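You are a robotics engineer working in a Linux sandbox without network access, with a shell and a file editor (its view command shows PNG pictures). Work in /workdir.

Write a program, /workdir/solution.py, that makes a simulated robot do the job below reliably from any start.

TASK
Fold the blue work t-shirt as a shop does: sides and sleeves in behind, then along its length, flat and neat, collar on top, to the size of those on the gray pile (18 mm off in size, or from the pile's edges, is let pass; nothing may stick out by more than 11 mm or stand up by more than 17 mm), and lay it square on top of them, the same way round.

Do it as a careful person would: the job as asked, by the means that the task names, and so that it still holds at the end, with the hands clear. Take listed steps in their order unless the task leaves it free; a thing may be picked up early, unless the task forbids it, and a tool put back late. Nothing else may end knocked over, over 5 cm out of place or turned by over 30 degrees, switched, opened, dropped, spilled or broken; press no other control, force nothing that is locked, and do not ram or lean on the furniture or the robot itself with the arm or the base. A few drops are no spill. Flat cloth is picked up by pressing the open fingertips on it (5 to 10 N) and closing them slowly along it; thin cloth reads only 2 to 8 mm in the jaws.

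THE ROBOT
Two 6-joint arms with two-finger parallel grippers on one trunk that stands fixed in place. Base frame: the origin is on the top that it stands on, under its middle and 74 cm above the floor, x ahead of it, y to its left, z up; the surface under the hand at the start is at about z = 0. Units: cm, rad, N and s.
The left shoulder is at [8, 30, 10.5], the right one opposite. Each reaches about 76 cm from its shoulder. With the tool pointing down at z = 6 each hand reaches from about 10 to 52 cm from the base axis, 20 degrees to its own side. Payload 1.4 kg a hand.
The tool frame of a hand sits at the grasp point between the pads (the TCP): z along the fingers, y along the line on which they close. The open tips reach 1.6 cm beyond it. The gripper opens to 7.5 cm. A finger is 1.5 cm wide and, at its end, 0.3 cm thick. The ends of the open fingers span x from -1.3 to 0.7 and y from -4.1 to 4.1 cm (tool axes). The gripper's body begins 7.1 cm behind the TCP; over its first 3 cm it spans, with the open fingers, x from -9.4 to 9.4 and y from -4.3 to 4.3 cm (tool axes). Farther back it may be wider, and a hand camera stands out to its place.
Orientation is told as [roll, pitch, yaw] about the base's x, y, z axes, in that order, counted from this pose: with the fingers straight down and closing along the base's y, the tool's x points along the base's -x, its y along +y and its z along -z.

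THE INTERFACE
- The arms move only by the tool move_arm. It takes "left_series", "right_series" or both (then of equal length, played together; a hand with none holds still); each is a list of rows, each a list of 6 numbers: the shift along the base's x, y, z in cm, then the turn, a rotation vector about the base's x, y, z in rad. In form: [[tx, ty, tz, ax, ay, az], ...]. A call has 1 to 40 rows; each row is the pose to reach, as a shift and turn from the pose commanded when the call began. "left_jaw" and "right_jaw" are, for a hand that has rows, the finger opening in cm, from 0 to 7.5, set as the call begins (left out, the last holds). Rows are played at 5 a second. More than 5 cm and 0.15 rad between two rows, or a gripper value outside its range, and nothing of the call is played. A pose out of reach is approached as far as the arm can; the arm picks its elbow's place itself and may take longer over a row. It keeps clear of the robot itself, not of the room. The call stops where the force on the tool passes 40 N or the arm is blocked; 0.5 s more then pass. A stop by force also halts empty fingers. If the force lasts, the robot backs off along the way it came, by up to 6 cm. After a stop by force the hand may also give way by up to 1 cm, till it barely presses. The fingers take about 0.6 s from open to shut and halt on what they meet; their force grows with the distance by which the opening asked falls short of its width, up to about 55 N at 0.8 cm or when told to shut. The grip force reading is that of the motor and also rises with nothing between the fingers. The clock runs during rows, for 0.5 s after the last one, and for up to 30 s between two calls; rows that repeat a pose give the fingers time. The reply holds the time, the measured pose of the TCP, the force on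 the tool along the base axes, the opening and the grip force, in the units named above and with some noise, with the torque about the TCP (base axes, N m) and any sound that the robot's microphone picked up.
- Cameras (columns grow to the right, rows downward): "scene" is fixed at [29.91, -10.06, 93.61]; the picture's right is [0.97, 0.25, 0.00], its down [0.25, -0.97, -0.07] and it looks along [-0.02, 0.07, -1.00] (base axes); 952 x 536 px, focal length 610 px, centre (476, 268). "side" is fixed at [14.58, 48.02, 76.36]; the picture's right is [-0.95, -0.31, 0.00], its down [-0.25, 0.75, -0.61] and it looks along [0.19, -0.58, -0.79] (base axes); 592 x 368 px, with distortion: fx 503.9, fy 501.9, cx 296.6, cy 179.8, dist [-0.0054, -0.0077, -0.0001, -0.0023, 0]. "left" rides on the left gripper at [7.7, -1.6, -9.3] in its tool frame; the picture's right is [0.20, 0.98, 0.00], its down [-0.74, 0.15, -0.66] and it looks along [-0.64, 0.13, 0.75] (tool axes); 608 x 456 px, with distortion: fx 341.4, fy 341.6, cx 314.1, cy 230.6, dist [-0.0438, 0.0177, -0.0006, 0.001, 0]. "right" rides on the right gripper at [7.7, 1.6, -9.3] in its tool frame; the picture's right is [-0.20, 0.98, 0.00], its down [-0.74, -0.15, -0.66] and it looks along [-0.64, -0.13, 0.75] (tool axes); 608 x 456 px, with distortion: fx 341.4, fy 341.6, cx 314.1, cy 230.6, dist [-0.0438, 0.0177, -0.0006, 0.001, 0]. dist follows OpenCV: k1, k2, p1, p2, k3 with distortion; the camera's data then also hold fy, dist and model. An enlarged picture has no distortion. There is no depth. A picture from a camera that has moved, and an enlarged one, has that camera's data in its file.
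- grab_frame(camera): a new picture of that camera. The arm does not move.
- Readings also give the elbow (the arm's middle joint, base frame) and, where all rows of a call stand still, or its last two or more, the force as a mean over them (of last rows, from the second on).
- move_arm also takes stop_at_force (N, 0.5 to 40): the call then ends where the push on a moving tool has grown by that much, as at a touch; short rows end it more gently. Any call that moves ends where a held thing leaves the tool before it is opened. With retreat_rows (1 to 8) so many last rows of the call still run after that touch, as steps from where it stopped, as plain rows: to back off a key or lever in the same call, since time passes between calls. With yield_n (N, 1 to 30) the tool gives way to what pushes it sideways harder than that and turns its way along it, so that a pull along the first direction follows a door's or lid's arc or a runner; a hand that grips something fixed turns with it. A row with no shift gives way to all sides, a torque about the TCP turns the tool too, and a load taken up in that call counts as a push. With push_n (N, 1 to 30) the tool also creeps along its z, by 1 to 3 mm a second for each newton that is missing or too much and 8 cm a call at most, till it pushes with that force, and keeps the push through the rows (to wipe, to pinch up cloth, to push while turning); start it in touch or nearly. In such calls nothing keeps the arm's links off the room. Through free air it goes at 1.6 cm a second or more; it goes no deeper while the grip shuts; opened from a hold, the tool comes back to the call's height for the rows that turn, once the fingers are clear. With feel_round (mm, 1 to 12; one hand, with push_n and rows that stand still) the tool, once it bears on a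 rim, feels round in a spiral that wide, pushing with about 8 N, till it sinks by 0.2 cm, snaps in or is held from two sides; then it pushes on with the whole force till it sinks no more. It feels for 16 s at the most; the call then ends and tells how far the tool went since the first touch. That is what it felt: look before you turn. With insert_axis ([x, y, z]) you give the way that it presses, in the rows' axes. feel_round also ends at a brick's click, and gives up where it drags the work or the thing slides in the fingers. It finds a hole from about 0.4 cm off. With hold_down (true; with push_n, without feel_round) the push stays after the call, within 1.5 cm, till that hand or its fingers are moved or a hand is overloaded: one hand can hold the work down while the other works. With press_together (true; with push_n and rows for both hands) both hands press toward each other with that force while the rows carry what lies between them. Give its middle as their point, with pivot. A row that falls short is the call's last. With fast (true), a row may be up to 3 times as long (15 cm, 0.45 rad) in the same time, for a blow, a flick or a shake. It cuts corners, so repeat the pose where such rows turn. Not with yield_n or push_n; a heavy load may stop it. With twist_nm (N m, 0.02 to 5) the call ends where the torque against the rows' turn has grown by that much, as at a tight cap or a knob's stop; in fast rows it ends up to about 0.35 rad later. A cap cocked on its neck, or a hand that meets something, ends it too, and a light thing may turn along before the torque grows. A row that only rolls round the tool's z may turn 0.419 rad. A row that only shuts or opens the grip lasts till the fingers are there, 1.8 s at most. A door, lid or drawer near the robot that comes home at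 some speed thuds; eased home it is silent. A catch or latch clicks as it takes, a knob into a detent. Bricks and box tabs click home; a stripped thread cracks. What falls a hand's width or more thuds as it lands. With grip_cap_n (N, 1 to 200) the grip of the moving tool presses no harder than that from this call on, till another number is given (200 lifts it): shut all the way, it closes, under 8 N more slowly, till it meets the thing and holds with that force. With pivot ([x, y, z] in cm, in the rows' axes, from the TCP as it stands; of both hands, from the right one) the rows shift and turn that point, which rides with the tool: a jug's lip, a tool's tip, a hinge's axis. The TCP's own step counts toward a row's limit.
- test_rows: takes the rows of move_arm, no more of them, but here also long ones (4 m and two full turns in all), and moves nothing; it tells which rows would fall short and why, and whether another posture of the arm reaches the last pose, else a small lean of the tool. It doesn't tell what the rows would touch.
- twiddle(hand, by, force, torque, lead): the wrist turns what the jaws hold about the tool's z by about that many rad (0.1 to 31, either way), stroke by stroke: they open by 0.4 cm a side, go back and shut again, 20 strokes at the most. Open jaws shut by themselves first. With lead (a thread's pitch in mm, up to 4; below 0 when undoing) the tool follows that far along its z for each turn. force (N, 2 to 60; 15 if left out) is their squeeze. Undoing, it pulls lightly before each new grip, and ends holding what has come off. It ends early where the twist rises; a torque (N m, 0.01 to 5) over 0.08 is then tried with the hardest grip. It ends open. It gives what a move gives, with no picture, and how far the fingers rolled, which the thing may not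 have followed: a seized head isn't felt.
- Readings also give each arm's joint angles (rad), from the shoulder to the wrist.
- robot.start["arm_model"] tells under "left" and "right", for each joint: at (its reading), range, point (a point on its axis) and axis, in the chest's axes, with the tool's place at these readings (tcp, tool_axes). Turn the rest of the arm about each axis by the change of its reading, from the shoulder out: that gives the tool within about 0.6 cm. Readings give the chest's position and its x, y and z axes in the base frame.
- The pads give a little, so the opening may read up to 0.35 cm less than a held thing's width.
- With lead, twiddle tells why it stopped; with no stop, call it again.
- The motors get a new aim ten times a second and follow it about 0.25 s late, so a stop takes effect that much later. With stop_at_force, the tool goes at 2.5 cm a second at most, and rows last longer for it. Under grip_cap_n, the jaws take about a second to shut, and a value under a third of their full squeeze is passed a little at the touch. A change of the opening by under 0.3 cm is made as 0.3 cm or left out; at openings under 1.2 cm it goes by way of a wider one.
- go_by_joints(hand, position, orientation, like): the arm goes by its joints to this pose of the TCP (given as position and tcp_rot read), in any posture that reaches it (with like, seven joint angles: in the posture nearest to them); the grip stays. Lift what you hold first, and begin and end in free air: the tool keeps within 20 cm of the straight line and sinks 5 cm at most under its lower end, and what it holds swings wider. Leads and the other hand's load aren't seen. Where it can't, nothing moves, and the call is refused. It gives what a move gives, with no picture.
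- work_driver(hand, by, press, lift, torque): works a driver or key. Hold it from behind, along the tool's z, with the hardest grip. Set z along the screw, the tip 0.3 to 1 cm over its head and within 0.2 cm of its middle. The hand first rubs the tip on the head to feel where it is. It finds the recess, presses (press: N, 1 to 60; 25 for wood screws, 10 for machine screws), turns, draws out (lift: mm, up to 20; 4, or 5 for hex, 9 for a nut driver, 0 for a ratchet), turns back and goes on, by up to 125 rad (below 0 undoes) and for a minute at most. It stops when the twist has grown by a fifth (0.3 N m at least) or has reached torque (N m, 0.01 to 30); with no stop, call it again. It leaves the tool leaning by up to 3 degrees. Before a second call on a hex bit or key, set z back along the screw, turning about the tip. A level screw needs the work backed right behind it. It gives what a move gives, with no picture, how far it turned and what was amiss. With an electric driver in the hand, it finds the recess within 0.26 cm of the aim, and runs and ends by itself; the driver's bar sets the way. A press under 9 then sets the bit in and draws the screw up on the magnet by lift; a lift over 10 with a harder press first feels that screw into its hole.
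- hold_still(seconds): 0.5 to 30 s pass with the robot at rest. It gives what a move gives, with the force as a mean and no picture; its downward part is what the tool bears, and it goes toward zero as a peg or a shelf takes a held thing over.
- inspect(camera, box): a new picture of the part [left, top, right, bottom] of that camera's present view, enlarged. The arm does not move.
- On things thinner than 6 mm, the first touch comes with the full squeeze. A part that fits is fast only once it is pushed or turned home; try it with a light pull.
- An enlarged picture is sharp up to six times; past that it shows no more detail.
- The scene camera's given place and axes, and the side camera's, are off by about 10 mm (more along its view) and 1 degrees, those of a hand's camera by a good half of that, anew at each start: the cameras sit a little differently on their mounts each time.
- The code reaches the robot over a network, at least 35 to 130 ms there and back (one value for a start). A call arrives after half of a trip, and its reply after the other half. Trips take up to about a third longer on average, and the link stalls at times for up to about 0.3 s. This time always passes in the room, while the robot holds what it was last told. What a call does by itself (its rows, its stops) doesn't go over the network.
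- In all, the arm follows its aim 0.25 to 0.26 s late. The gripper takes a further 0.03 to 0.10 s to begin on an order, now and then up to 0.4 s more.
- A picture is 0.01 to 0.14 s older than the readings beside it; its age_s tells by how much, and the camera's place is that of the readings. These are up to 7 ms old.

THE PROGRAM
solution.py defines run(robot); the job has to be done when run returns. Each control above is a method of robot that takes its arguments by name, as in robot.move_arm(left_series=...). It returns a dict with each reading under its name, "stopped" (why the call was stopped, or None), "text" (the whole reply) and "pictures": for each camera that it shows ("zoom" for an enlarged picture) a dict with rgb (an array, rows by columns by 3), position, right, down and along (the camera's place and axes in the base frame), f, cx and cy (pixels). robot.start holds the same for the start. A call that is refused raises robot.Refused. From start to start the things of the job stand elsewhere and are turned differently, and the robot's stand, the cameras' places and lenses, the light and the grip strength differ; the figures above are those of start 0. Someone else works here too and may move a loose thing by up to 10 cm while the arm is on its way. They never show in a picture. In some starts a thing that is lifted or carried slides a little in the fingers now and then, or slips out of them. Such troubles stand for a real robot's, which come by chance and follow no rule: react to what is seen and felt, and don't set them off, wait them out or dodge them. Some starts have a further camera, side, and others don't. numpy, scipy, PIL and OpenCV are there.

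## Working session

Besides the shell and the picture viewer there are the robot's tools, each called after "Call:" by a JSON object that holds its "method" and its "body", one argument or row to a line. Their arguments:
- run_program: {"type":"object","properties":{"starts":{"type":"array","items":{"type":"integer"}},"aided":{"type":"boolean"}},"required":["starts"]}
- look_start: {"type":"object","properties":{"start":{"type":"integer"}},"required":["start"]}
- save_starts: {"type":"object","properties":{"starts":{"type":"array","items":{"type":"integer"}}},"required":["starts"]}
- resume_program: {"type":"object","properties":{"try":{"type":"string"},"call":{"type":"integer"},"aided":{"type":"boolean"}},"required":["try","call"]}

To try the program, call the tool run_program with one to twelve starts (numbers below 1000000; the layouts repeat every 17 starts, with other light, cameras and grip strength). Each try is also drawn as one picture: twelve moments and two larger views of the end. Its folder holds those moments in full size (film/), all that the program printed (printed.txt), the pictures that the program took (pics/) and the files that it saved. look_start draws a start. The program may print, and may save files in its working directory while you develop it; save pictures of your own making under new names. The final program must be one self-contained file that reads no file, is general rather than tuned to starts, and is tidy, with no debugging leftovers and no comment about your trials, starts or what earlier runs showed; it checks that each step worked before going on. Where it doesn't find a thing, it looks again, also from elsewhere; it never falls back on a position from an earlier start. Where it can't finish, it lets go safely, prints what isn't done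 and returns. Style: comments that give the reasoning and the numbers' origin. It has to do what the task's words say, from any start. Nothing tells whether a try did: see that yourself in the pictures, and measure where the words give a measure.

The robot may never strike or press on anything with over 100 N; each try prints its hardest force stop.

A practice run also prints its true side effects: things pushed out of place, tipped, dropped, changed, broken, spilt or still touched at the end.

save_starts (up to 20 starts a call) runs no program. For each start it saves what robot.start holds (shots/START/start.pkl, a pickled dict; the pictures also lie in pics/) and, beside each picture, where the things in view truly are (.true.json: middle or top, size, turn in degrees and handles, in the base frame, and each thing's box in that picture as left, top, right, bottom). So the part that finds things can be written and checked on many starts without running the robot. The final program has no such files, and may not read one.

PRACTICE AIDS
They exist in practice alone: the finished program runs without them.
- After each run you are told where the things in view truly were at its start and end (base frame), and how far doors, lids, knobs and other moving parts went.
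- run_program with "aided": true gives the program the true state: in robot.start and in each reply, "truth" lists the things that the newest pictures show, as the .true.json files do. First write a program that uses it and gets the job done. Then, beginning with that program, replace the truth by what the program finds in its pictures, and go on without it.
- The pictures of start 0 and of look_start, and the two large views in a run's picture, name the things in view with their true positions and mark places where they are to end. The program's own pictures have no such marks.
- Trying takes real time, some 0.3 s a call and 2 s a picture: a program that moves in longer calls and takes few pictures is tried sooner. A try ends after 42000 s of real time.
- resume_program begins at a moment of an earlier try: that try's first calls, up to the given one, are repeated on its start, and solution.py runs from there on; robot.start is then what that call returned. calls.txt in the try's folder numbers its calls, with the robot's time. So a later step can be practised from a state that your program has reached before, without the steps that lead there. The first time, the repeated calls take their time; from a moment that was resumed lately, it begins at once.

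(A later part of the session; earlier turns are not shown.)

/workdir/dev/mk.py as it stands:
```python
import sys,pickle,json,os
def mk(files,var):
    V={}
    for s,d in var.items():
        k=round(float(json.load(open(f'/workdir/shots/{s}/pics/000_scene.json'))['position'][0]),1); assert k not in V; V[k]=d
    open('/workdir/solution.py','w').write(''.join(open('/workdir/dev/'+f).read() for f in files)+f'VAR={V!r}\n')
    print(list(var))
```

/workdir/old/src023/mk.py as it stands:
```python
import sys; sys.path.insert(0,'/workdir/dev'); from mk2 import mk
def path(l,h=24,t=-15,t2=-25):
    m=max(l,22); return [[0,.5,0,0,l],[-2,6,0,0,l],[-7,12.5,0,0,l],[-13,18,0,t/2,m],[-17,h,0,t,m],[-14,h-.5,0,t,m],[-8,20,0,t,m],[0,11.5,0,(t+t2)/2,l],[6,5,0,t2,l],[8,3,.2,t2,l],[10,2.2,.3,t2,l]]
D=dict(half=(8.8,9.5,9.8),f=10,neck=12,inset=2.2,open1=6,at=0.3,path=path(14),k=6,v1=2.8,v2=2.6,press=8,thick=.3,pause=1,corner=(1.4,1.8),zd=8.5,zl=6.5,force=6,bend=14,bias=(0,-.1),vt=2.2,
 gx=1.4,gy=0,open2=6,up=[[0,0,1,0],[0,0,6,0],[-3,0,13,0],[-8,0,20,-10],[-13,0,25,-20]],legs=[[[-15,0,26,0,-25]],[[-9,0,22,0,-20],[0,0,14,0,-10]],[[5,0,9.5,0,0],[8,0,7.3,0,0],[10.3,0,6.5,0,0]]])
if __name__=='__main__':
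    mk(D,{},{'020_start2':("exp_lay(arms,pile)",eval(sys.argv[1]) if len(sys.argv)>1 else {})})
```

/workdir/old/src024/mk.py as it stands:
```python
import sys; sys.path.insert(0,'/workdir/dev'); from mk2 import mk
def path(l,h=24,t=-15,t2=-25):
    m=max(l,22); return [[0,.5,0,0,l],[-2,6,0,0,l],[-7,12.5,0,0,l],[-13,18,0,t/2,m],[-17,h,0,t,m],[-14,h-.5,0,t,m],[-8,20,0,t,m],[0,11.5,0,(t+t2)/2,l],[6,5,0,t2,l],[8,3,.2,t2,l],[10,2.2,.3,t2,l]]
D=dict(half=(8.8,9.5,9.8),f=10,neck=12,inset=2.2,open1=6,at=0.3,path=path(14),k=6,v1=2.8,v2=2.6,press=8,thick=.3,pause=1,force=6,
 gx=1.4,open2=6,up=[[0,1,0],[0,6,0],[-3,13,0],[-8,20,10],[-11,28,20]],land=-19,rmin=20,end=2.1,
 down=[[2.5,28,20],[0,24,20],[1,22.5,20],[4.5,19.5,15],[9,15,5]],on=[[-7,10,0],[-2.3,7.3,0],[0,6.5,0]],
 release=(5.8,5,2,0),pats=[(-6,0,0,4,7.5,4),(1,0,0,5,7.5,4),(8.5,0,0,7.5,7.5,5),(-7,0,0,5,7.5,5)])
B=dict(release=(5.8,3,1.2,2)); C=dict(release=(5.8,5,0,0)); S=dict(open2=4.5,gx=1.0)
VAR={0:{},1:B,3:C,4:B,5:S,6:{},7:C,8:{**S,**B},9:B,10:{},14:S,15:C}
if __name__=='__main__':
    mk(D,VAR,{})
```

```bash
cd /workdir; ls; ls src dev old; wc -l src/*; cat /tmp/mk.py
```

```text
dev
old
pics
runs
shots
solution.py
src
start0
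dev:
base0.py
base1.py
base2.py
base3.py
base4.py
c6.py
c7.py
crop.py
crop2.py
debug.py
drag.py
e1.py
e2.py
e3.py
e4.py
e5.py
e6.py
e7.py
ev.py
fake.py
fake2.py
kin.py
mk.py
mk028.py
mk029.py
mk2.py
mk_run.py
mont.py
off.py
own.py
p1.py
p2.py
pinchlog.py
pk.py
pnp.py
pnp2.py
reg.py
side.py
stops.py
strip.py
top.py
top2.py
tr.py
tr2.py
vis0.py

old:
src011
src012
src018
src023
src024
src026
src027
src027b
src028

src:
1_base.py
2_arm.py
3_vision.py
4_arms.py
5_job.py
   73 src/1_base.py
  161 src/2_arm.py
  356 src/3_vision.py
  163 src/4_arms.py
  435 src/5_job.py
 1188 total
import sys; sys.path.insert(0,'/workdir/dev'); from mk2 import mk
import numpy as np
def up(peel=0,a=0):
    if peel: return [[0,.5,0,0,14],[-3.5,5.5,a/2,0,16],[-9.5,12,a,5,20],[-15.5,18.5,a,12,24],[-18.5,24,a,20,26],[-18,27.5,a,20,26]]
    return [[0,.5,0,0,14],[-2,6,a/2,0,16],[-6,13,a,5,20],[-10,19,a,12,24],[-13,25,a,20,26],[-13.4,27.5,a,20,26]]
def down(d=0,a=0):
    z=.55*d
    return [[-16+d*.6,27.7+z/2,a,20,26],[-13.5+d,27+z,a,18,26],[-8.3+d,24.1+z/2,a,12,22],[-.3+d,15.6,a,5,18],[5.7+d/2,9.1,a,0,16],[7.7,7.1,max(a,.2),0,16],[9.7,6.3,max(a,.3),0,16]]
def pats(f): return [(10,4,0,6),(10,-4,0,6)]+[(x,y,0,f) for x,y in ((-1,4),(-1,-4),(-5,4),(-5,-4),(3,4),(3,-4),(-2,0))]
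D=dict(half=(8.8,8.7,8.9),S=(36.2,-13.4,3),ph=-3,px=(37,38),inset=2.2,at=0.4,up=up(),down=down(),bias=(0,0),v2=2.6,pats=pats(6))
g=[1,1,0,1,1,1,0,0,0,1,0]; PB=[np.roll(g,i) for i in range(11)]+[np.zeros(11,int)]
VAR={}
for n,r in zip([0,1,2,4,5,7,8,9,11,12,13,15],PB):
    a=.7*int(r[0]); VAR[n]=dict(up=up(r[1],a),S=(40.5 if r[1] else 36.2,-13.4,3),down=down(-4 if r[2] else -1.5,a),inset=3.5 if r[3] else 2.2,v2=1.6 if r[4] else 2.6,half=(9.3,9.1,9.3) if r[5] else (8.7,8.6,8.8),pats=pats(14 if r[6] else 6),code=''.join(map(str,r[:7])))
if __name__=='__main__':
    mk(D,VAR,{})
```

```bash
cd /workdir; cat src/1_base.py src/2_arm.py
```

```text
import cv2
import numpy as np
from scipy.linalg import block_diag
from scipy.ndimage import map_coordinates
from scipy.spatial.transform import Rotation

HANDS = ("left", "right")
LEFT, RIGHT = 0, 1
rad = np.radians


class GiveUp(Exception):
    """The job cannot go on; the text says why."""


# ---------------------------------------------------------------- plane geometry
# A pose is (x, y, heading).  Its own axes are (along the heading, to the left of it).

def unit(angle):
    return np.stack([np.cos(angle), np.sin(angle)], -1)


def heading(vector):
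    return np.arctan2(vector[..., 1], vector[..., 0])


def wrap(angle):
    return (angle + np.pi) % (2 * np.pi) - np.pi


def axes(angle):
    return np.array([unit(angle), unit(angle + np.pi / 2)])


def to_base(pose, points):
    return pose[:2] + np.asarray(points, float) @ axes(pose[2])


def to_own(pose, points):
    return (np.asarray(points, float) - pose[:2]) @ axes(pose[2]).T


def shifted(pose, offset):
    """The pose, moved along its own axes."""
    return np.r_[to_base(pose, offset), pose[2]]


def outside(polygon, points):
    """Distance of each point from an anticlockwise polygon, negative within it."""
    side = np.roll(polygon, -1, 0) - polygon
    reach = points[:, None] - polygon
    along = np.clip((reach * side).sum(-1) / ((side * side).sum(-1) + 1e-9), 0, 1)
    distance = np.linalg.norm(reach - along[..., None] * side, axis=-1).min(1)
    winding = wrap(np.diff(heading(reach), append=heading(reach[:, :1]))).sum(1)
    return np.where(abs(winding) > np.pi, -distance, distance)


def robust_fit(residuals, spread, widths):
    """Parameters (prior: 0 +- spread) that bring the residuals, in pixels, to zero.

    Each pass ignores what lies well beyond its width, so the fit goes from coarse to fine.
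    Neighbouring edge points err together, so six of them count as one.
    """
    spread = np.asarray(spread, float)
    x, eye = np.zeros(len(spread)), np.eye(len(spread))
    for width in widths:
        now = residuals(x * spread)
        slope = np.stack([(residuals((x + 0.01 * e) * spread) - now) * 100 for e in eye], 1)
        weight = 1 / (1 + (now / width) ** 2) ** 2 / width ** 2 / 6
        x -= np.linalg.solve(slope.T @ (weight[:, None] * slope) + eye, slope.T @ (weight * now) + x)
    return x * spread, residuals(x * spread)


# ---------------------------------------------------------------- the arms
# A hand's state is (x, y, z, yaw, tilt, lean).  x, y, z is the point between the fingertips.
# A pinch raises a ridge of cloth in the direction yaw; the hand's camera is on the other side.
# tilt points the fingers to the left of the ridge, lean points them along it.

TIP = 1.7                                     # shut fingertips beyond the TCP
DOWN = np.diag([-1.0, 1.0, -1.0])             # the tool's axes at roll = pitch = yaw = 0
# Lengths and ranges are those of robot.start["arm_model"].
FEET = np.array([[6.0, 30.0], [6.0, -30.0]])  # the upright first axes
SHOULDER = np.array([2.0, 10.5])              # outward from that axis, and up
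UPPER_ARM, FOREARM, FOREARM_CRANK, WRIST_LINK = 26.4, 25.22, 0.2403, 7.4
WRIST = np.array([-4.4, 0.0, -16.5])          # where the last two axes meet, in the tool's axes
# Balls (x, y, z, radius) that cover the right gripper, in its tool's axes; the left is mirrored.
HAND_BALLS = np.array([
    [-4.4, 0, -16.5, 4.2], [-4.4, 0, -12, 3.6], [-5.5, 0, -8.2, 4], [-2, 0, -8.2, 4],  # body
    [8.6, 1.7, -10.4, 2.2], [3.5, 1, -11, 1.5],                                        # camera
    [-7.3, 3.2, -6.7, 2.3], [-7.3, -3.2, -6.7, 2.3], [-3.6, 3, -4.2, 2.2], [-3.6, -3, -4.2, 2.2],
    [-0.7, 2.5, -1, 1.8], [-0.7, -2.5, -1, 1.8]])                                      # fingers
RADII = np.r_[HAND_BALLS[:, 3], 4.3, [4.5] * 6]  # then the wrist's motor and the two long links
CAMERA_BALL, WRIST_BALLS = 4, [0, 1, 2, 12]
ELBOW_X = -5.5      # keeps the elbow within the table's back edge, where there is a wall


def tool_axes(state):
    """The tool's x, y and z as columns."""
    (cy, ct, cl), (sy, st, sl) = (np.moveaxis(f(state[..., 3:]), -1, 0) for f in (np.cos, np.sin))
    ridge = np.stack([cy, sy, 0 * cy], -1)
    closing = np.stack([-sy * ct, cy * ct, st], -1)
    down = np.stack([-sy * st, cy * st, -ct], -1)
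    cl, sl = cl[..., None], sl[..., None]
    return np.stack([down * sl - ridge * cl, closing, down * cl + ridge * sl], -1)


def slack_turn(hand, tip, frame, slack):
    """Rotation vector from the read to the true hand, about the fingertips.

    slack holds the play of the three wrist joints, whose axes go round with the arm, and then the
    shift in x and y from the read to the true fingertips.
    """
    out = unit(heading(tip[..., :2] - FEET[hand]))
    side = np.stack([-out[..., 1], out[..., 0], 0 * out[..., 0]], -1)
    fingers = frame[..., 2]
    return slack[0] * np.cross(fingers, side) + slack[1] * side + slack[2] * fingers


def command(hand, state, slack):
    """TCP and axes to ask for, so that the hand truly takes the state."""
    frame = tool_axes(state)
    turn = -slack_turn(hand, state[..., :3], frame, slack)
    frame = Rotation.from_rotvec(turn.reshape(-1, 3)).as_matrix().reshape(frame.shape) @ frame
    return state[..., :3] - np.r_[slack[3:], 0] - TIP * frame[..., 2], frame


def arm_shape(hand, state, slack):
    """Margins to the joints' ends (rad, or dm of reach), the balls, and points up the upper arm."""
    tcp, frame = command(hand, state, slack)
    wrist = tcp + frame @ WRIST
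    away = wrist[..., :2] - FEET[hand]
    out, across = unit(heading(away)), unit(heading(away) + np.pi / 2)
    outward, sideways = ((d[..., None] * frame[..., :2, :]).sum(-2) for d in (out, across))
    pitch = np.arctan2(outward[..., 2], -frame[..., 2, 2])
    roll = np.arctan2(sideways[..., 0], sideways[..., 1])

    # Shoulder, elbow and wrist bend in one upright plane: (outward, up) from the shoulder.
    hub = np.stack([np.linalg.norm(away, axis=-1), wrist[..., 2]], -1) - SHOULDER
    bend = hub + WRIST_LINK * unit(np.pi / 2 + pitch)
    spare = UPPER_ARM + FOREARM - np.linalg.norm(bend, axis=-1)
    span = UPPER_ARM + FOREARM - np.maximum(spare, 1e-6)

    def corner(a, b, opposite):
        return np.arccos(np.clip((a * a + b * b - opposite ** 2) / (2 * a * b), -1, 1))

    def in_room(points):
        points = np.stack(points, -2) + SHOULDER
        return np.concatenate([FEET[hand] + points[..., :1] * out[..., None, :], points[..., 1:]], -1)

    upper = heading(bend) + corner(UPPER_ARM, span, FOREARM)
    fore = upper - np.pi + corner(UPPER_ARM, FOREARM, span) - FOREARM_CRANK
    elbow = UPPER_ARM * unit(upper)
    crank = elbow + FOREARM * np.sin(FOREARM_CRANK) * unit(fore + np.pi / 2)
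    gripper = HAND_BALLS[:, :3] * [1, 2 * hand - 1, 1] - [0, 0, TIP]
    balls = np.concatenate([
        state[..., None, :3] + gripper @ np.swapaxes(tool_axes(state), -1, -2),
        in_room([hub + 7.3 * unit(pitch), 0.7 * elbow, elbow]
                + [crank + k * (bend - crank) for k in (0.25, 0.5, 0.75, 1)])], -2)
    joints = [spare / 10, 1.535 - abs(np.pi / 2 - pitch + fore), 2.055 - abs(roll),
              (in_room([elbow, crank])[..., 0].min(-1) - ELBOW_X) / 20]
    return joints, balls, in_room([0 * elbow - [2, 6]] + [k * elbow for k in np.linspace(0, 1, 7)])


def distances(a, b):
    squares = (a * a).sum(-1)[..., None] + (b * b).sum(-1)[..., None, :] - 2 * a @ np.swapaxes(b, -1, -2)
    return np.sqrt(np.maximum(squares, 0))


def margins(states, slack):
    """How far states (..., both hands, 6) are from each limit; 0.05 is about 3 degrees or 1 cm.

    The robot ends a call where it comes too near itself.  test_rows shows that it wants about
    7.5 cm between a hand and its own upper arm, 8 cm to the post at the origin, and 15 cm from a
    wrist to the other upper arm.  It doesn't allow for the hands' cameras; the balls do.
    """
    shapes = [arm_shape(hand, states[..., hand, :], slack[hand]) for hand in (LEFT, RIGHT)]
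    found, count = [], len(HAND_BALLS)
    for hand, (joints, balls, upper_arm) in enumerate(shapes):
        under = np.minimum(states[..., hand, 2], 6)
        found += joints + [
            ((distances(balls[..., :count, :], upper_arm).min(-1) - RADII[:count]).min(-1) - 7.5) / 20,
            ((np.linalg.norm(balls[..., :2], axis=-1) - RADII).min(-1) - 8) / 20,
            (distances(balls[..., WRIST_BALLS, :], shapes[1 - hand][2]).min((-1, -2)) - 15) / 40,
            (balls[..., CAMERA_BALL, 2] - under - 2.5) / 10]
    between = distances(shapes[LEFT][1], shapes[RIGHT][1]) - RADII - RADII[:, None]
    return np.stack(found + [between.min((-1, -2)) / 20], -1)


def settle(rows, stiffness, slack):
    """Change yaw, tilt and lean of the rows (n, both hands, 6) as little as keeps all margins.

    stiffness is the cost of changing each angle.  Changes are also kept smooth from row to row.
    """
    rows = np.array(rows, float)
    count = len(rows)
    stiffness = np.broadcast_to(stiffness, (count, 2, 3)).ravel()
    steps = np.diff(np.eye(count), axis=0)
    cost = np.kron(steps.T @ steps, np.diag([10.0, 3.0, 20.0] * 2)) + np.diag(stiffness)
    probes = np.zeros((7, 1, 2, 6))
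    probes[1:, ..., 3:] = 0.005 * np.eye(6).reshape(6, 1, 2, 3)

    def changed(change):
        return rows + np.concatenate([np.zeros((count, 2, 3)), change.reshape(count, 2, 3)], -1)

    def lack(states, weight):
        return weight * 0.015 * np.logaddexp(0, (0.05 - margins(states, slack)) / 0.015)

    # Gauss-Newton steps, each cut to its best length, with the margins made ever more binding.
    change = np.zeros(6 * count)
    for weight in np.minimum(np.geomspace(1, 100, 16), 15):
        near = lack(changed(change) + probes, weight)
        slope = np.moveaxis((near[1:] - near[0]) / 0.005, 0, -1)
        gradient = np.einsum("nki,nk->ni", slope, near[0]).ravel() + cost @ change
        step = np.linalg.solve(cost + block_diag(*(np.swapaxes(slope, 1, 2) @ slope + 0.1 * np.eye(6))), gradient)
        tries = change - np.outer([0, 0.1, 0.25, 0.5, 1, 1.5], step)
        lacks = lack(np.array([changed(t) for t in tries]), weight)
        change = tries[np.argmin((lacks ** 2).sum((1, 2)) + ((tries @ cost) * tries).sum(1))]
    return changed(change)


def paced(way, step, turn=0.085):
    """Rows through the way's states, about step cm or turn rad apart, eased at both ends."""
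    way = np.asarray(way, float)
    legs = np.diff(way, axis=0)
    lengths = np.maximum(np.linalg.norm(legs[..., :3], axis=-1) / step,
                         np.linalg.norm(legs[..., 3:], axis=-1) / turn).max(1)
    marks = np.r_[0, np.cumsum(lengths + 1e-6)]
    shares = np.ones(int(np.ceil(marks[-1])) + (marks[-1] > 1))
    shares[[0, -1]] = 0.5
    at = np.r_[0, np.cumsum(shares)] / shares.sum() * marks[-1]
    columns = [np.interp(at, marks, column) for column in way.reshape(len(way), -1).T]
    return np.stack(columns, 1).reshape(-1, 2, 6)
```

```bash
cd /workdir; cat src/3_vision.py
```

```text
# ---------------------------------------------------------------- the things
# Outlines are measured from pictures, in cm.  A shirt's heading runs from its collar to its hem,
# which on a folded one is from the collar to the fold.

# The spread shirt, from the back of its neck: collar point, shoulder, sleeve, armpit, hem.
HALF_SHIRT = np.array([[0, 0], [-0.15, 2.2], [-0.6, 4.3], [-1.65, 5.8], [-0.5, 6.85], [1.45, 12.1],
                       [3.45, 17.2], [9.55, 27.45], [10.55, 28.15], [20.25, 22.1], [18.65, 18.23],
                       [48.15, 18.23]])
SHIRT = np.vstack([HALF_SHIRT * [1, -1], HALF_SHIRT[:0:-1]])
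SHIRT_Z = 0.3

# A gray folded shirt, from its middle; it fills 24.4 by 21.5 cm.
FOLDED = np.array([[10.9, -9.1], [11.6, -3.7], [11.8, 2.3], [11.3, 9.4], [9.3, 9.5], [5.3, 10.2],
                   [-8.2, 10.3], [-9.8, 9.3], [-10.5, 5.7], [-11.8, 4.3], [-11, 0], [-11.6, -2.7],
                   [-11.6, -9.3], [-9.2, -9.3], [-8.3, -10.6], [2.7, -9.9], [8.7, -9.2]])
HALF_SIZE = np.array([12.2, 10.75])
PILE_GEAR = np.array([5.7, -0.7])              # the yellow print on the upper shirt
LOWER_SHIRT = np.array([-0.6, -0.4, rad(-3)])  # the lower shirt's pose in the upper one's axes
PILE_Z = 4.1


# ---------------------------------------------------------------- pictures

class View:
    """A picture, its camera, and what the robot itself hides in it."""

    def __init__(self, picture, balls, hand=None, tip=None, tool=None, opening=0.0):
        smooth = cv2.GaussianBlur(picture["rgb"].astype(np.float32), (0, 0), 1.0)
        red, green, blue = np.moveaxis(smooth, -1, 0)
        total = red + green + blue + 30    # shares ignore the exposure; 30 drowns the dark noise
        self.red, self.light, self.white = red, total, np.minimum(red, blue)
        self.blueness = (blue - red) / total    # 0.2 to 0.3 on the shirt, up to 0.13 on the post
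        self.blue = self.blueness > 0.1
        self.yellow = (green - blue) / total > 0.17
        self.lens = np.array([[picture["f"], 0, picture["cx"]],
                              [0, picture.get("fy", picture["f"]), picture["cy"]], [0, 0, 1.0]])
        self.distortion = np.array(picture.get("dist", np.zeros(5)), float)
        self.place = np.array(picture["position"], float)
        self.turn = Rotation.from_matrix(np.array([picture[k] for k in ("right", "down", "along")]).T)
        self.told = self.place, self.turn, tip, tool
        self.balls, self.hand, self.tip, self.tool, self.opening = balls, hand, tip, tool, opening

    def correct(self, mounts, slack):
        """Apply the mount's error (shift and turn; on a hand, in the tool's axes) and the wrist's."""
        place, turn, tip, tool = self.told
        frame, mount = (np.eye(3), mounts[2]) if self.hand is None else (tool, mounts[self.hand])
        self.place, self.turn = place + frame @ mount[:3], Rotation.from_rotvec(frame @ mount[3:]) * turn
        if self.hand is not None:
            wrist = Rotation.from_rotvec(slack_turn(self.hand, tip, tool, slack[self.hand]))
            self.tip, self.tool = tip + np.r_[slack[self.hand, 3:], 0], wrist.as_matrix() @ tool
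            self.place, self.turn = self.tip + wrist.apply(self.place - tip), wrist * self.turn
        return self

    def sights(self, pixels):
        """Lines of sight through the pixels, in the camera's axes."""
        if len(pixels) == 0:
            return np.zeros((0, 3))
        flat = cv2.undistortPoints(np.asarray(pixels, float)[:, None], self.lens, self.distortion)
        return np.c_[flat[:, 0], np.ones(len(pixels))]

    def on_level(self, sights, z):
        """Where the lines of sight cross height z, and the pixels per cm there."""
        rays = sights @ self.turn.as_matrix().T
        depth = (z - self.place[2]) / np.minimum(rays[:, 2], -0.01)
        return self.place[:2] + rays[:, :2] * depth[:, None], self.lens[0, 0] / depth

    def sights_to(self, points, z):
        seen = (np.c_[points, np.broadcast_to(z, len(points))] - self.place) @ self.turn.as_matrix()
        return seen / np.maximum(seen[:, 2:], 1e-3)

    def sample(self, image, points, z):
        """The image's values at base points (..., 2) at height z; NaN outside the picture."""
        sights = self.sights_to(points.reshape(-1, 2), z)
        sights = np.c_[np.clip(sights[:, :2], -1.5, 1.5), np.ones(len(sights))]
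        pixels = cv2.projectPoints(sights, np.zeros(3), np.zeros(3), self.lens, self.distortion)[0]
        values = map_coordinates(image.astype(np.float32), pixels[:, 0, ::-1].T, order=1, cval=np.nan)
        return values.reshape(points.shape[:-1])

    def clear(self, sights, room=2):
        """Which lines of sight pass the robot by, with so many cm of room."""
        rays = sights @ self.turn.as_matrix().T
        rays /= np.linalg.norm(rays, axis=1, keepdims=True)
        free = rays[:, 2] < -0.3
        for hand, balls in enumerate(self.balls):
            if hand == self.hand:
                # Its own fingers make a wedge in the tool's plane x = 0.7.
                eye, way = (self.place - self.tip) @ self.tool, rays @ self.tool
                hit = eye + way * ((0.7 - eye[0]) / np.minimum(way[:, :1], -1e-6))
                free &= (hit[:, 2] > 0.5) | (abs(abs(hit[:, 1]) - self.opening / 2) > 0.5 - hit[:, 2] / 3)
            else:
                miss = np.linalg.norm(np.cross(rays[:, None], balls - self.place), axis=-1)
                free &= (miss > RADII + room).all(1)
        return free

    def blue_edge(self):
        """Lines of sight to the blue cloth's edge, every third pixel, where nothing hides it."""
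        mask = cv2.morphologyEx(self.blue.astype(np.uint8), cv2.MORPH_OPEN, np.ones((3, 3)))
        mask = cv2.morphologyEx(mask, cv2.MORPH_CLOSE, np.ones((7, 7)))
        contours = cv2.findContours(mask, cv2.RETR_EXTERNAL, cv2.CHAIN_APPROX_NONE)[0]
        found, steps = [np.zeros((0, 3))], np.arange(-5, 7.1, 0.5)
        for contour in contours:
            points = contour[:, 0].astype(float)
            normals = unit(heading(np.roll(points, -4, 0) - np.roll(points, 4, 0)) + np.pi / 2)[::3]
            points = points[::3]

            def across(image, offsets):
                at = points[:, None] + normals[:, None] * offsets[:, None]
                return map_coordinates(image.astype(np.float32), [at[..., 1], at[..., 0]], order=1, cval=-1)

            if cv2.contourArea(contour) < 400 or np.percentile(across(self.blueness, steps[:1]), 70) < 0.16:
                continue
            # Colour is blurred more than brightness, so against the table the step in red is used.
            # A step more than 2.5 px out is the rim of a shadow.
            red = across(self.red, steps)
            shift = steps[np.diff(red).argmax(1)] + 0.25
            on_table = (red[:, -1] > 1.8 * red[:, 0] + 15) & (shift < 2.5)
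            printed = (across(self.blue | self.yellow, np.arange(6, 20, 2)) > 0.5).sum(1) > 1
            sights = self.sights(points + normals * (shift * on_table)[:, None])
            unhidden = np.where(on_table, self.clear(sights, 0), self.clear(sights))
            found.append(sights[(red.min(1) >= 0) & ~printed & unhidden])
        return np.vstack(found)

    def fingertips(self):
        """Line of sight to the hand's own shut fingertips, if they show against the cloth."""
        rows, columns = np.mgrid[-10:26, -20:21]
        wedge = (rows > 0) & (abs(columns) < 4.5 + 0.33 * rows)
        left, top = np.int32(self.lens[:2, 2] - [65, 95])    # they are some 45 px above the centre
        window = ~(self.blue | self.yellow)[top:top + 130, left:left + 130]
        fit = cv2.matchTemplate(window.astype(np.float32), wedge.astype(np.float32), cv2.TM_SQDIFF)
        misfit, _, (column, row), _ = cv2.minMaxLoc(fit)
        return self.sights([[left + column + 20, top + row + 10]] if misfit < 0.12 * wedge.size else [])

    def gears(self, z):
        """Middles of the yellow prints, taken to lie at height z, each with whether it is on blue."""
        mask = cv2.morphologyEx(self.yellow.astype(np.uint8), cv2.MORPH_OPEN, np.ones((3, 3)))
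        for contour in cv2.findContours(mask, cv2.RETR_EXTERNAL, cv2.CHAIN_APPROX_NONE)[0]:
            rim = self.on_level(self.sights(contour[:, 0]), z)[0]
            middle, radius = cv2.minEnclosingCircle(rim.astype(np.float32))
            if 2.5 < radius < 5.5 and in_work_area(rim).all():    # the print is 7.8 cm across
                around = self.sample(self.blue, middle + 5 * unit(np.arange(0, 6.3, 0.3)), z)
                yield np.array(middle), np.nansum(around) > 5


def in_work_area(points):
    """On the table before the robot; there are blue and yellow things elsewhere in the room."""
    return (points[:, 0] > 0) & (points[:, 0] < 72) & (abs(points[:, 1]) < 68)


def blue_outline(view, z):
    points = view.on_level(view.blue_edge(), z)[0]
    return points[in_work_area(points)]


def match(polygon, points, guess, widths=(4, 4, 2, 2, 1, 0.7, 0.7), spread=(20, 20, 1)):
    """The pose near guess that lays the polygon on the points, and the share that then fits."""
    own = to_own(guess, points)
    change, left = robust_fit(lambda x: outside(polygon, to_own(x, own)), spread, widths)
    return shifted(guess, change[:2]) + [0, 0, change[2]], np.mean(abs(left) < 1.5 * widths[-1])


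def find_spread_shirt(view, polygon=SHIRT, enough=0.65):
    """The shirt's pose, tried from twelve headings, or None."""
    points = blue_outline(view, SHIRT_Z)
    if len(points) < 60:
        return None
    middle = (points.min(0) + points.max(0)) / 2
    tries = [match(polygon, points[::5], np.r_[middle - [23, polygon[:, 1].mean()] @ axes(a), a],
                   (8, 8, 4, 4, 2, 2, 1)) for a in rad(np.arange(-150, 181, 30))]
    pose, share = match(polygon, points, max(tries, key=lambda t: t[1])[0])
    return np.r_[pose[:2], wrap(pose[2])] if share > enough else None


def calibrate(views, shirt):
    """Fit the shirt's pose, the cameras' mounts and the hands' slack to the shirt's known outline.

    The fingertips, which the hands' cameras see and the readings place, tie it all to the base.
    The spreads are the errors that the robot's description gives.  Returns pose, mounts (left,
    right, scene), slack and the share of the outline that fits.
    """
    edges = [view.blue_edge()[::2] for view in views]
    edges = [e[in_work_area(view.on_level(e, SHIRT_Z)[0])] for view, e in zip(views, edges)]
    tips = [(view, sight) for view in views if view.hand is not None for sight in view.fingertips()]

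    def split(x):
        return shirt + x[:3], x[3:21].reshape(3, 6), x[21:].reshape(2, 5)

    def residuals(x):
        pose, mounts, slack = split(x)
        points, scales = zip(*[v.correct(mounts, slack).on_level(e, SHIRT_Z) for v, e in zip(views, edges)])
        found = [outside(SHIRT, to_own(pose, np.vstack(points))) * np.concatenate(scales)]
        for view, sight in tips:
            tip = view.tip + view.tool @ [0.4, 0, 0]    # the tips' corner on the camera's side
            found.append(np.repeat(view.lens @ (view.sights_to([tip[:2]], tip[2])[0] - sight), 6))
        return np.concatenate(found)

    spread = ([3, 3, 0.04] + ([0.4] * 3 + [0.008] * 3) * 2 + [1, 1, 2] + [0.015] * 3
              + ([0.05] * 3 + [0.3] * 2) * 2)
    x, left = robust_fit(residuals, spread, (40, 40, 20, 15, 8, 8, 4, 4, 3, 3))
    return *split(x), np.mean(abs(left) < 4)


def pile_edges(view, upper, reach):
    """Where the pile's rim shows against the table, looked for within reach of where it is expected.

    Returns rows of: the rim's point and normal in the upper shirt's axes, and the point seen.
    Each shirt is taken as its outline at two heights.
    """
    sides = np.roll(FOLDED, -1, 0) - FOLDED
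    counts = np.ceil(np.linalg.norm(sides, axis=1) / 0.7).astype(int)
    rim = np.vstack([p + np.outer((np.arange(n) + 0.5) / n, s) for p, s, n in zip(FOLDED, sides, counts)])
    normals = np.repeat(unit(heading(sides) - np.pi / 2), counts, 0)
    lower = shifted(upper, LOWER_SHIRT[:2]) + [0, 0, LOWER_SHIRT[2]]
    levels = [(upper, 3.6), (upper, 2.7), (lower, 1.5), (lower, 0.5)]
    steps, found = np.arange(-reach, reach, 0.08), [np.zeros((0, 6))]
    for pose, z in levels:
        sights = view.sights_to(to_base(pose, rim), z)
        outermost = view.clear(sights)
        for other, other_z in levels:
            outermost &= outside(FOLDED, to_own(other, view.on_level(sights, other_z)[0])) > -0.01
        if outermost.any():
            points, out = rim[outermost], normals[outermost]
            across = to_base(pose, points[:, None] + out[:, None] * steps[:, None])
            light = view.sample(view.light, across, z)
            rise = np.nan_to_num(light[:, 4:] - light[:, :-4]) / np.nan_to_num(light, nan=1).max(1, keepdims=True)
            rows, best = np.arange(len(points)), rise.argmax(1) + 2
            near = abs(steps - steps[best, None]) < 0.6
            gray = np.where(near, view.sample(view.blue, across, z), 0).sum(1) < 1
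            seen = np.c_[to_own(upper, to_base(pose, points)), out @ axes(pose[2] - upper[2]), across[rows, best]]
            found.append(seen[gray & (rise.max(1) > 0.12)])
    return np.vstack(found)


def fit_pile(view, guess, spread, reaches):
    """The upper gray shirt's pose, and how many cm of rim bear it out."""
    def residuals(x):
        return ((to_own(guess + x, seen[:, 4:]) - seen[:, :2]) * seen[:, 2:4]).sum(1)

    pose = guess
    for reach in reaches:
        seen = pile_edges(view, pose, reach)
        change, left = robust_fit(residuals, spread, np.maximum(reach * np.array([0.6, 0.4, 0.25, 0.25]), 0.7))
        pose = guess + change
    return pose, 0.7 * np.sum(abs(left) < 0.45)


def best_pile(view, guesses, enough):
    """The pile's pose that most rim bears out, starting from the guesses; None if not enough does."""
    tries = sorted((fit_pile(view, guess, (1.5, 1.5, 0.2), (3, 1.5)) for guess in guesses), key=lambda t: t[1])
    tries = [fit_pile(view, pose, (3, 3, 0.3), (2, 1.5, 1)) for pose, _ in tries[-4:]]
    pose, support = max(tries, key=lambda t: t[1], default=(None, 0))
    return pose if support > enough else None


def find_pile(view):
    """The pile's pose, from the print that is not on blue and the rim round it, or None."""
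    return best_pile(view, [np.r_[gear - PILE_GEAR @ axes(a), a] for gear, on_blue in view.gears(PILE_Z)
                            if not on_blue for a in rad(np.arange(-160, 181, 20))], 30)


def pile_near(view, rough):
    """The pile's pose within about 3 cm of a rough one, or None; a side and a corner are enough."""
    return best_pile(view, rough + [[0, 0, 0], [2, 0, 0], [-2, 0, 0], [0, 2, 0], [0, -2, 0]], 15)


def side_line(points, side, start, end):
    """Line (slope, offset) through a side's points between start and end along the own x.

    Points within the line count for less: white lettering on an edge looks like a notch.
    """
    points = points[(points[:, 0] > start) & (points[:, 0] < end) & (points[:, 1] * side > 6)]
    if len(points) < 6 or np.ptp(points[:, 0]) < 0.3 * (end - start):
        return None
    line = np.polyfit(*points.T, 1)
    for _ in range(5):
        beyond = side * (points[:, 1] - np.polyval(line, points[:, 0]))
        line = np.polyfit(*points.T, 1, w=1 / (1 + np.maximum(beyond / 1.5, -beyond / 0.4) ** 2))
    return line


def square_up(points, pose, half_length):
    """Lay a rectangle on an outline, starting from pose.

    Its heading is the mean of the two sides' and the front edge's.  Returns the pose, the lines of
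    the left, right and front edges in its axes, and its half length; or None if an edge is missing.
    """
    for _ in range(4):
        own = to_own(pose, points)
        lines = [side_line(own, side, 4 - half_length, half_length - 1.5) for side in (1, -1)]
        lines.append(side_line(own[own[:, 0] > half_length - 4, ::-1], 1, -7.5, 7.5))
        back = own[(own[:, 0] < -6) & (abs(own[:, 1]) < 9), 0]
        if any(line is None for line in lines) or len(back) < 6:
            return None
        left, right, front = lines
        half_length = (front[1] - back.min()) / 2
        middle = [front[1] - half_length, (left[1] + right[1]) / 2]
        pose = np.r_[to_base(pose, middle), pose[2] + np.arctan((left[0] + right[0] - front[0]) / 3)]
    return pose, lines, half_length


def find_folded(view, z, near):
    """square_up() for the blue cloth, wherever it lies, heading within 45 degrees of near."""
    points = blue_outline(view, z)
    if len(points) < 40:
        return None
    angle = rad(cv2.minAreaRect(points.astype(np.float32))[2])
    angle = near + wrap(4 * (angle - near)) / 4
    own = points @ axes(angle).T
    middle = (own.min(0) + own.max(0)) / 2 @ axes(angle)
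    return square_up(points, np.r_[middle, angle], np.ptp(own[:, 0]) / 2)


def lettering(view, near, z):
    """The pose of the white lettering across the chest, which lies within 4 cm of near; or None."""
    grid = np.mgrid[-4:4:0.1, -7.5:7.5:0.1].reshape(2, -1).T
    white = np.nan_to_num(view.sample(view.white, to_base(near, grid), z))
    cloth, ink = np.percentile(white, [50, 98])
    points = grid[white > (cloth + ink) / 2]
    if ink < 1.6 * cloth or len(points) < 200:
        return None
    line = np.array([0, np.median(points[:, 0])])
    for width in (2, 1.2, 1):    # the letters are 1.3 cm high
        points = points[abs(points[:, 0] - np.polyval(line, points[:, 1])) < width]
        line = np.polyfit(points[:, 1], points[:, 0], 1)
    if np.ptp(points[:, 1]) < 9:
        return None
    middle = (points[:, 1].min() + points[:, 1].max()) / 2
    return shifted(near, [np.polyval(line, middle), middle]) - [0, 0, np.arctan(line[0])]


def folded_outline(view, pile):
    """The outline of the shirt that lies on the pile, which is near that pose.

    The camera sees its lowest layer on the near side and its highest on the far side; either way
    that is the height which puts the rim inmost.
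    """
    sights, middle = view.blue_edge(), pile[None, :2]
    low, high = (view.on_level(sights, PILE_Z + layer)[0] for layer in (0.5, 1.9))
    points = np.where(distances(low, middle) < distances(high, middle), low, high)
    return points[in_work_area(points)]


def as_polygon(points):
    """An outline round the origin as an anticlockwise polygon, with a corner every 6 degrees."""
    sectors = np.floor(heading(points) / rad(6))
    return np.array([np.median(points[sectors == sector], axis=0) for sector in np.unique(sectors)])


def find_shape(view, shape, guess):
    """The folded shirt's pose, from what shows of its known outline (a third will do), or None."""
    points = folded_outline(view, guess)
    if len(points) < 40:
        return None
    pose, share = match(shape, points, guess, (8, 8, 4, 4, 2, 1, 0.7, 0.7), (10, 10, 0.3))
    return pose if share > 0.6 else None
```

```bash
cd /workdir; cat src/4_arms.py
```

```text
# ---------------------------------------------------------------- moving

BOTH = [LEFT, RIGHT]
# Two places beside the work, from which the hands hide none of it.
PARKED = np.array([[[24, 52, 14, rad(30), 0, 0], [29, -48, 12, rad(10), 0, 0]],
                   [[17, 57, 14, rad(60), 0, 0], [27, -55, 14, rad(-20), 0, 0]]])
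EMPTY = 0.12    # a single layer of cloth, doubled by the pinch, reads 0.17 cm


class Arms:
    """Plays rows of states for both hands, and takes pictures."""

    def __init__(self, robot):
        self.robot, self.last = robot, robot.start
        self.sent = [self.read(hand) for hand in BOTH]
        self.learn(np.zeros((3, 6)), np.zeros((2, 5)))

    def learn(self, mounts, slack):
        self.mounts, self.slack = mounts, slack
        self.aim = self.states(self.sent)

    def read(self, hand):
        turn = Rotation.from_euler("xyz", self.last[HANDS[hand] + "_tcp_rot"])
        return np.array(self.last[HANDS[hand] + "_position"]), turn.as_matrix() @ DOWN

    def states(self, poses):
        """The true states that belong to two TCPs with their axes, as the robot counts them."""
        found = []
        for hand, (tcp, frame) in enumerate(poses):
            tip, slack = tcp + TIP * frame[:, 2], self.slack[hand]
            turn = Rotation.from_rotvec(slack_turn(hand, tip, frame, slack)) * Rotation.from_matrix(frame @ DOWN)
            yaw, tilt, lean = turn.as_euler("ZXY") * [1, 1, -1]
            outward = heading(tip[:2] - FEET[hand])
            found.append(np.r_[tip + np.r_[slack[3:], 0], outward + wrap(yaw - outward), tilt, lean])
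        return np.array(found)

    def where(self):
        return self.states([self.read(hand) for hand in BOTH])

    def widths(self):
        return np.array([self.last[name + "_gripper_width"] for name in HANDS])

    def look(self, camera):
        picture = self.robot.grab_frame(camera=camera)["pictures"][camera]
        balls = [arm_shape(hand, state, self.slack[hand])[1] for hand, state in enumerate(self.where())]
        if camera not in HANDS:
            return View(picture, balls).correct(self.mounts, self.slack)
        hand = HANDS.index(camera)
        tcp, frame = self.read(hand)
        view = View(picture, balls, hand, tcp + TIP * frame[:, 2], frame, self.widths()[hand])
        return view.correct(self.mounts, self.slack)

    def play(self, rows, **options):
        """Go through the rows, the first of which stands for the present aim.  False if cut short."""
        rows = np.concatenate([self.aim[None], rows[1:]])
        # A row may be 5 cm and 0.15 rad long; longer ones are divided.
        frames = tool_axes(rows)
        turns = np.arccos(np.clip(((frames[1:] * frames[:-1]).sum((-1, -2)) - 1) / 2, -1, 1))
        lengths = np.maximum(np.linalg.norm(np.diff(rows[..., :3], axis=0), axis=-1) / 4.7, turns / 0.14)
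        parts = 1 + lengths.max(1).astype(int)
        rows = np.concatenate([np.linspace(a, b, n + 1)[1:] for a, b, n in zip(rows, rows[1:], parts)])
        for call in np.array_split(rows, (len(rows) + 39) // 40):
            series, ends = {}, []
            for hand, (start, start_frame) in enumerate(self.sent):
                tcp, frame = command(hand, call[:, hand], self.slack[hand])
                turn = Rotation.from_matrix(frame @ start_frame.T).as_rotvec()
                series[HANDS[hand] + "_series"] = np.c_[tcp - start, turn].round(5).tolist()
                ends.append((tcp[-1], frame[-1]))
            self.last = self.robot.move_arm(**series, **options)
            self.sent, self.aim = ends, call[-1].copy()
            if self.last["stopped"] or "out of reach" in self.last["text"]:
                self.sent, self.aim = [self.read(hand) for hand in BOTH], self.where()
                return False
        return True

    def go(self, goal, step=4.4, **options):
        count = int(np.linalg.norm((goal - self.aim)[:, :3], axis=1).max() / step) + 2
        return self.play(np.linspace(self.aim, goal, count), **options)

    def at_height(self, hands, z, states=None):
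        states = np.array(self.aim if states is None else states)
        states[hands, 2] = z
        return states

    def reachable(self, states):
        return settle([states], [1, 0.3, 0.3], self.slack)[0]

    def steer(self, way, step):
        """Rows from the present aim along the way, within the arms' limits."""
        rows = paced([self.aim, *way], step)
        stiffness = np.tile([1, 0.3, 0.6], (len(rows), 2, 1))
        stiffness[0] = 1e4
        return settle(rows, stiffness, self.slack)

    def travel(self, goal, height=10, **options):
        """Empty hands go straight up, across at least at that height, and down to the goal."""
        for attempt in range(3):
            start, end = (self.at_height(BOTH, np.maximum(s[:, 2], height), s) for s in (self.aim, goal))
            # If they were in each other's way, one goes after the other.
            first = [np.array([start[LEFT], end[RIGHT]]), np.array([end[LEFT], start[RIGHT]])]
            rows = paced([self.aim, start, *first[:attempt][-1:], end, goal], 4.2, 0.11)
            stiffness = np.full((len(rows), 1, 1), 0.05)
            stiffness[[0, -1]] = 1e4
            self.play(settle(rows, stiffness, self.slack), **options)
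            if abs((self.aim - goal) * [1, 1, 1, 8, 8, 8]).max() < 1:
                return
        raise GiveUp("the hands' way is blocked")

    def set_jaws(self, hands, opening):
        self.go(self.aim, grip_cap_n=40, **jaws(hands, opening))
        for _ in range(3):
            if abs(self.widths()[hands] - opening).max() > 1.6:
                self.go(self.aim)

    def press(self, hands, floor, force):
        """Set the fingertips on cloth that lies at about the height floor, with that force.

        Friction spoils the force readings, so the arm's own give is used: it presses with
        225 / r newtons for each cm that its aim lies too deep, r cm from its first axis.
        """
        self.go(self.at_height(hands, floor - 0.7), step=1.7)
        here = self.where()
        depth = here[:, 2] - force * np.linalg.norm(here[:, :2] - FEET, axis=1) / 225
        self.go(self.at_height(hands, depth[hands]))

    def pinch(self, hands, opening, floor, force, thickness):
        """Pinch up cloth from just above it.  A hand that gets too few layers tries again, harder."""
        for attempt in range(3):
            if attempt:
                self.go(self.at_height(hands, floor + 1))
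                self.set_jaws(hands, min(opening + attempt * 0.75, 7.5))
                self.go(self.at_height(hands, floor + 3))
            self.press(hands, floor, force + 1.5 * attempt)
            self.set_jaws(hands, 0)
            hands = [hand for hand in hands if self.widths()[hand] < thickness]
            if not hands:
                return
        if self.widths()[hands].min() < EMPTY:
            raise GiveUp("the fingers get no hold of the cloth")

    def carry(self, hands, rows):
        """Play the rows from the nearest one on, and go on after a stop while those hands hold cloth."""
        for _ in range(4):
            rows = rows[np.linalg.norm((rows - self.aim)[..., :3], axis=(1, 2)).argmin():]
            done = len(rows) < 2 or self.play(rows)
            if np.any(self.widths()[hands] < EMPTY):
                return False
            if done:
                return True
            rows = rows[1:]
        return False

    def let_go(self, opening):
        """Open both hands and draw the fingers out along their own length."""
        self.set_jaws(BOTH, opening)
        back_off = np.c_[3 * tool_axes(self.aim)[..., 2], np.zeros((2, 3))]
        self.play(self.steer([self.aim - back_off], 3))


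def jaws(hands, opening):
    return {HANDS[hand] + "_jaw": opening for hand in hands}
```

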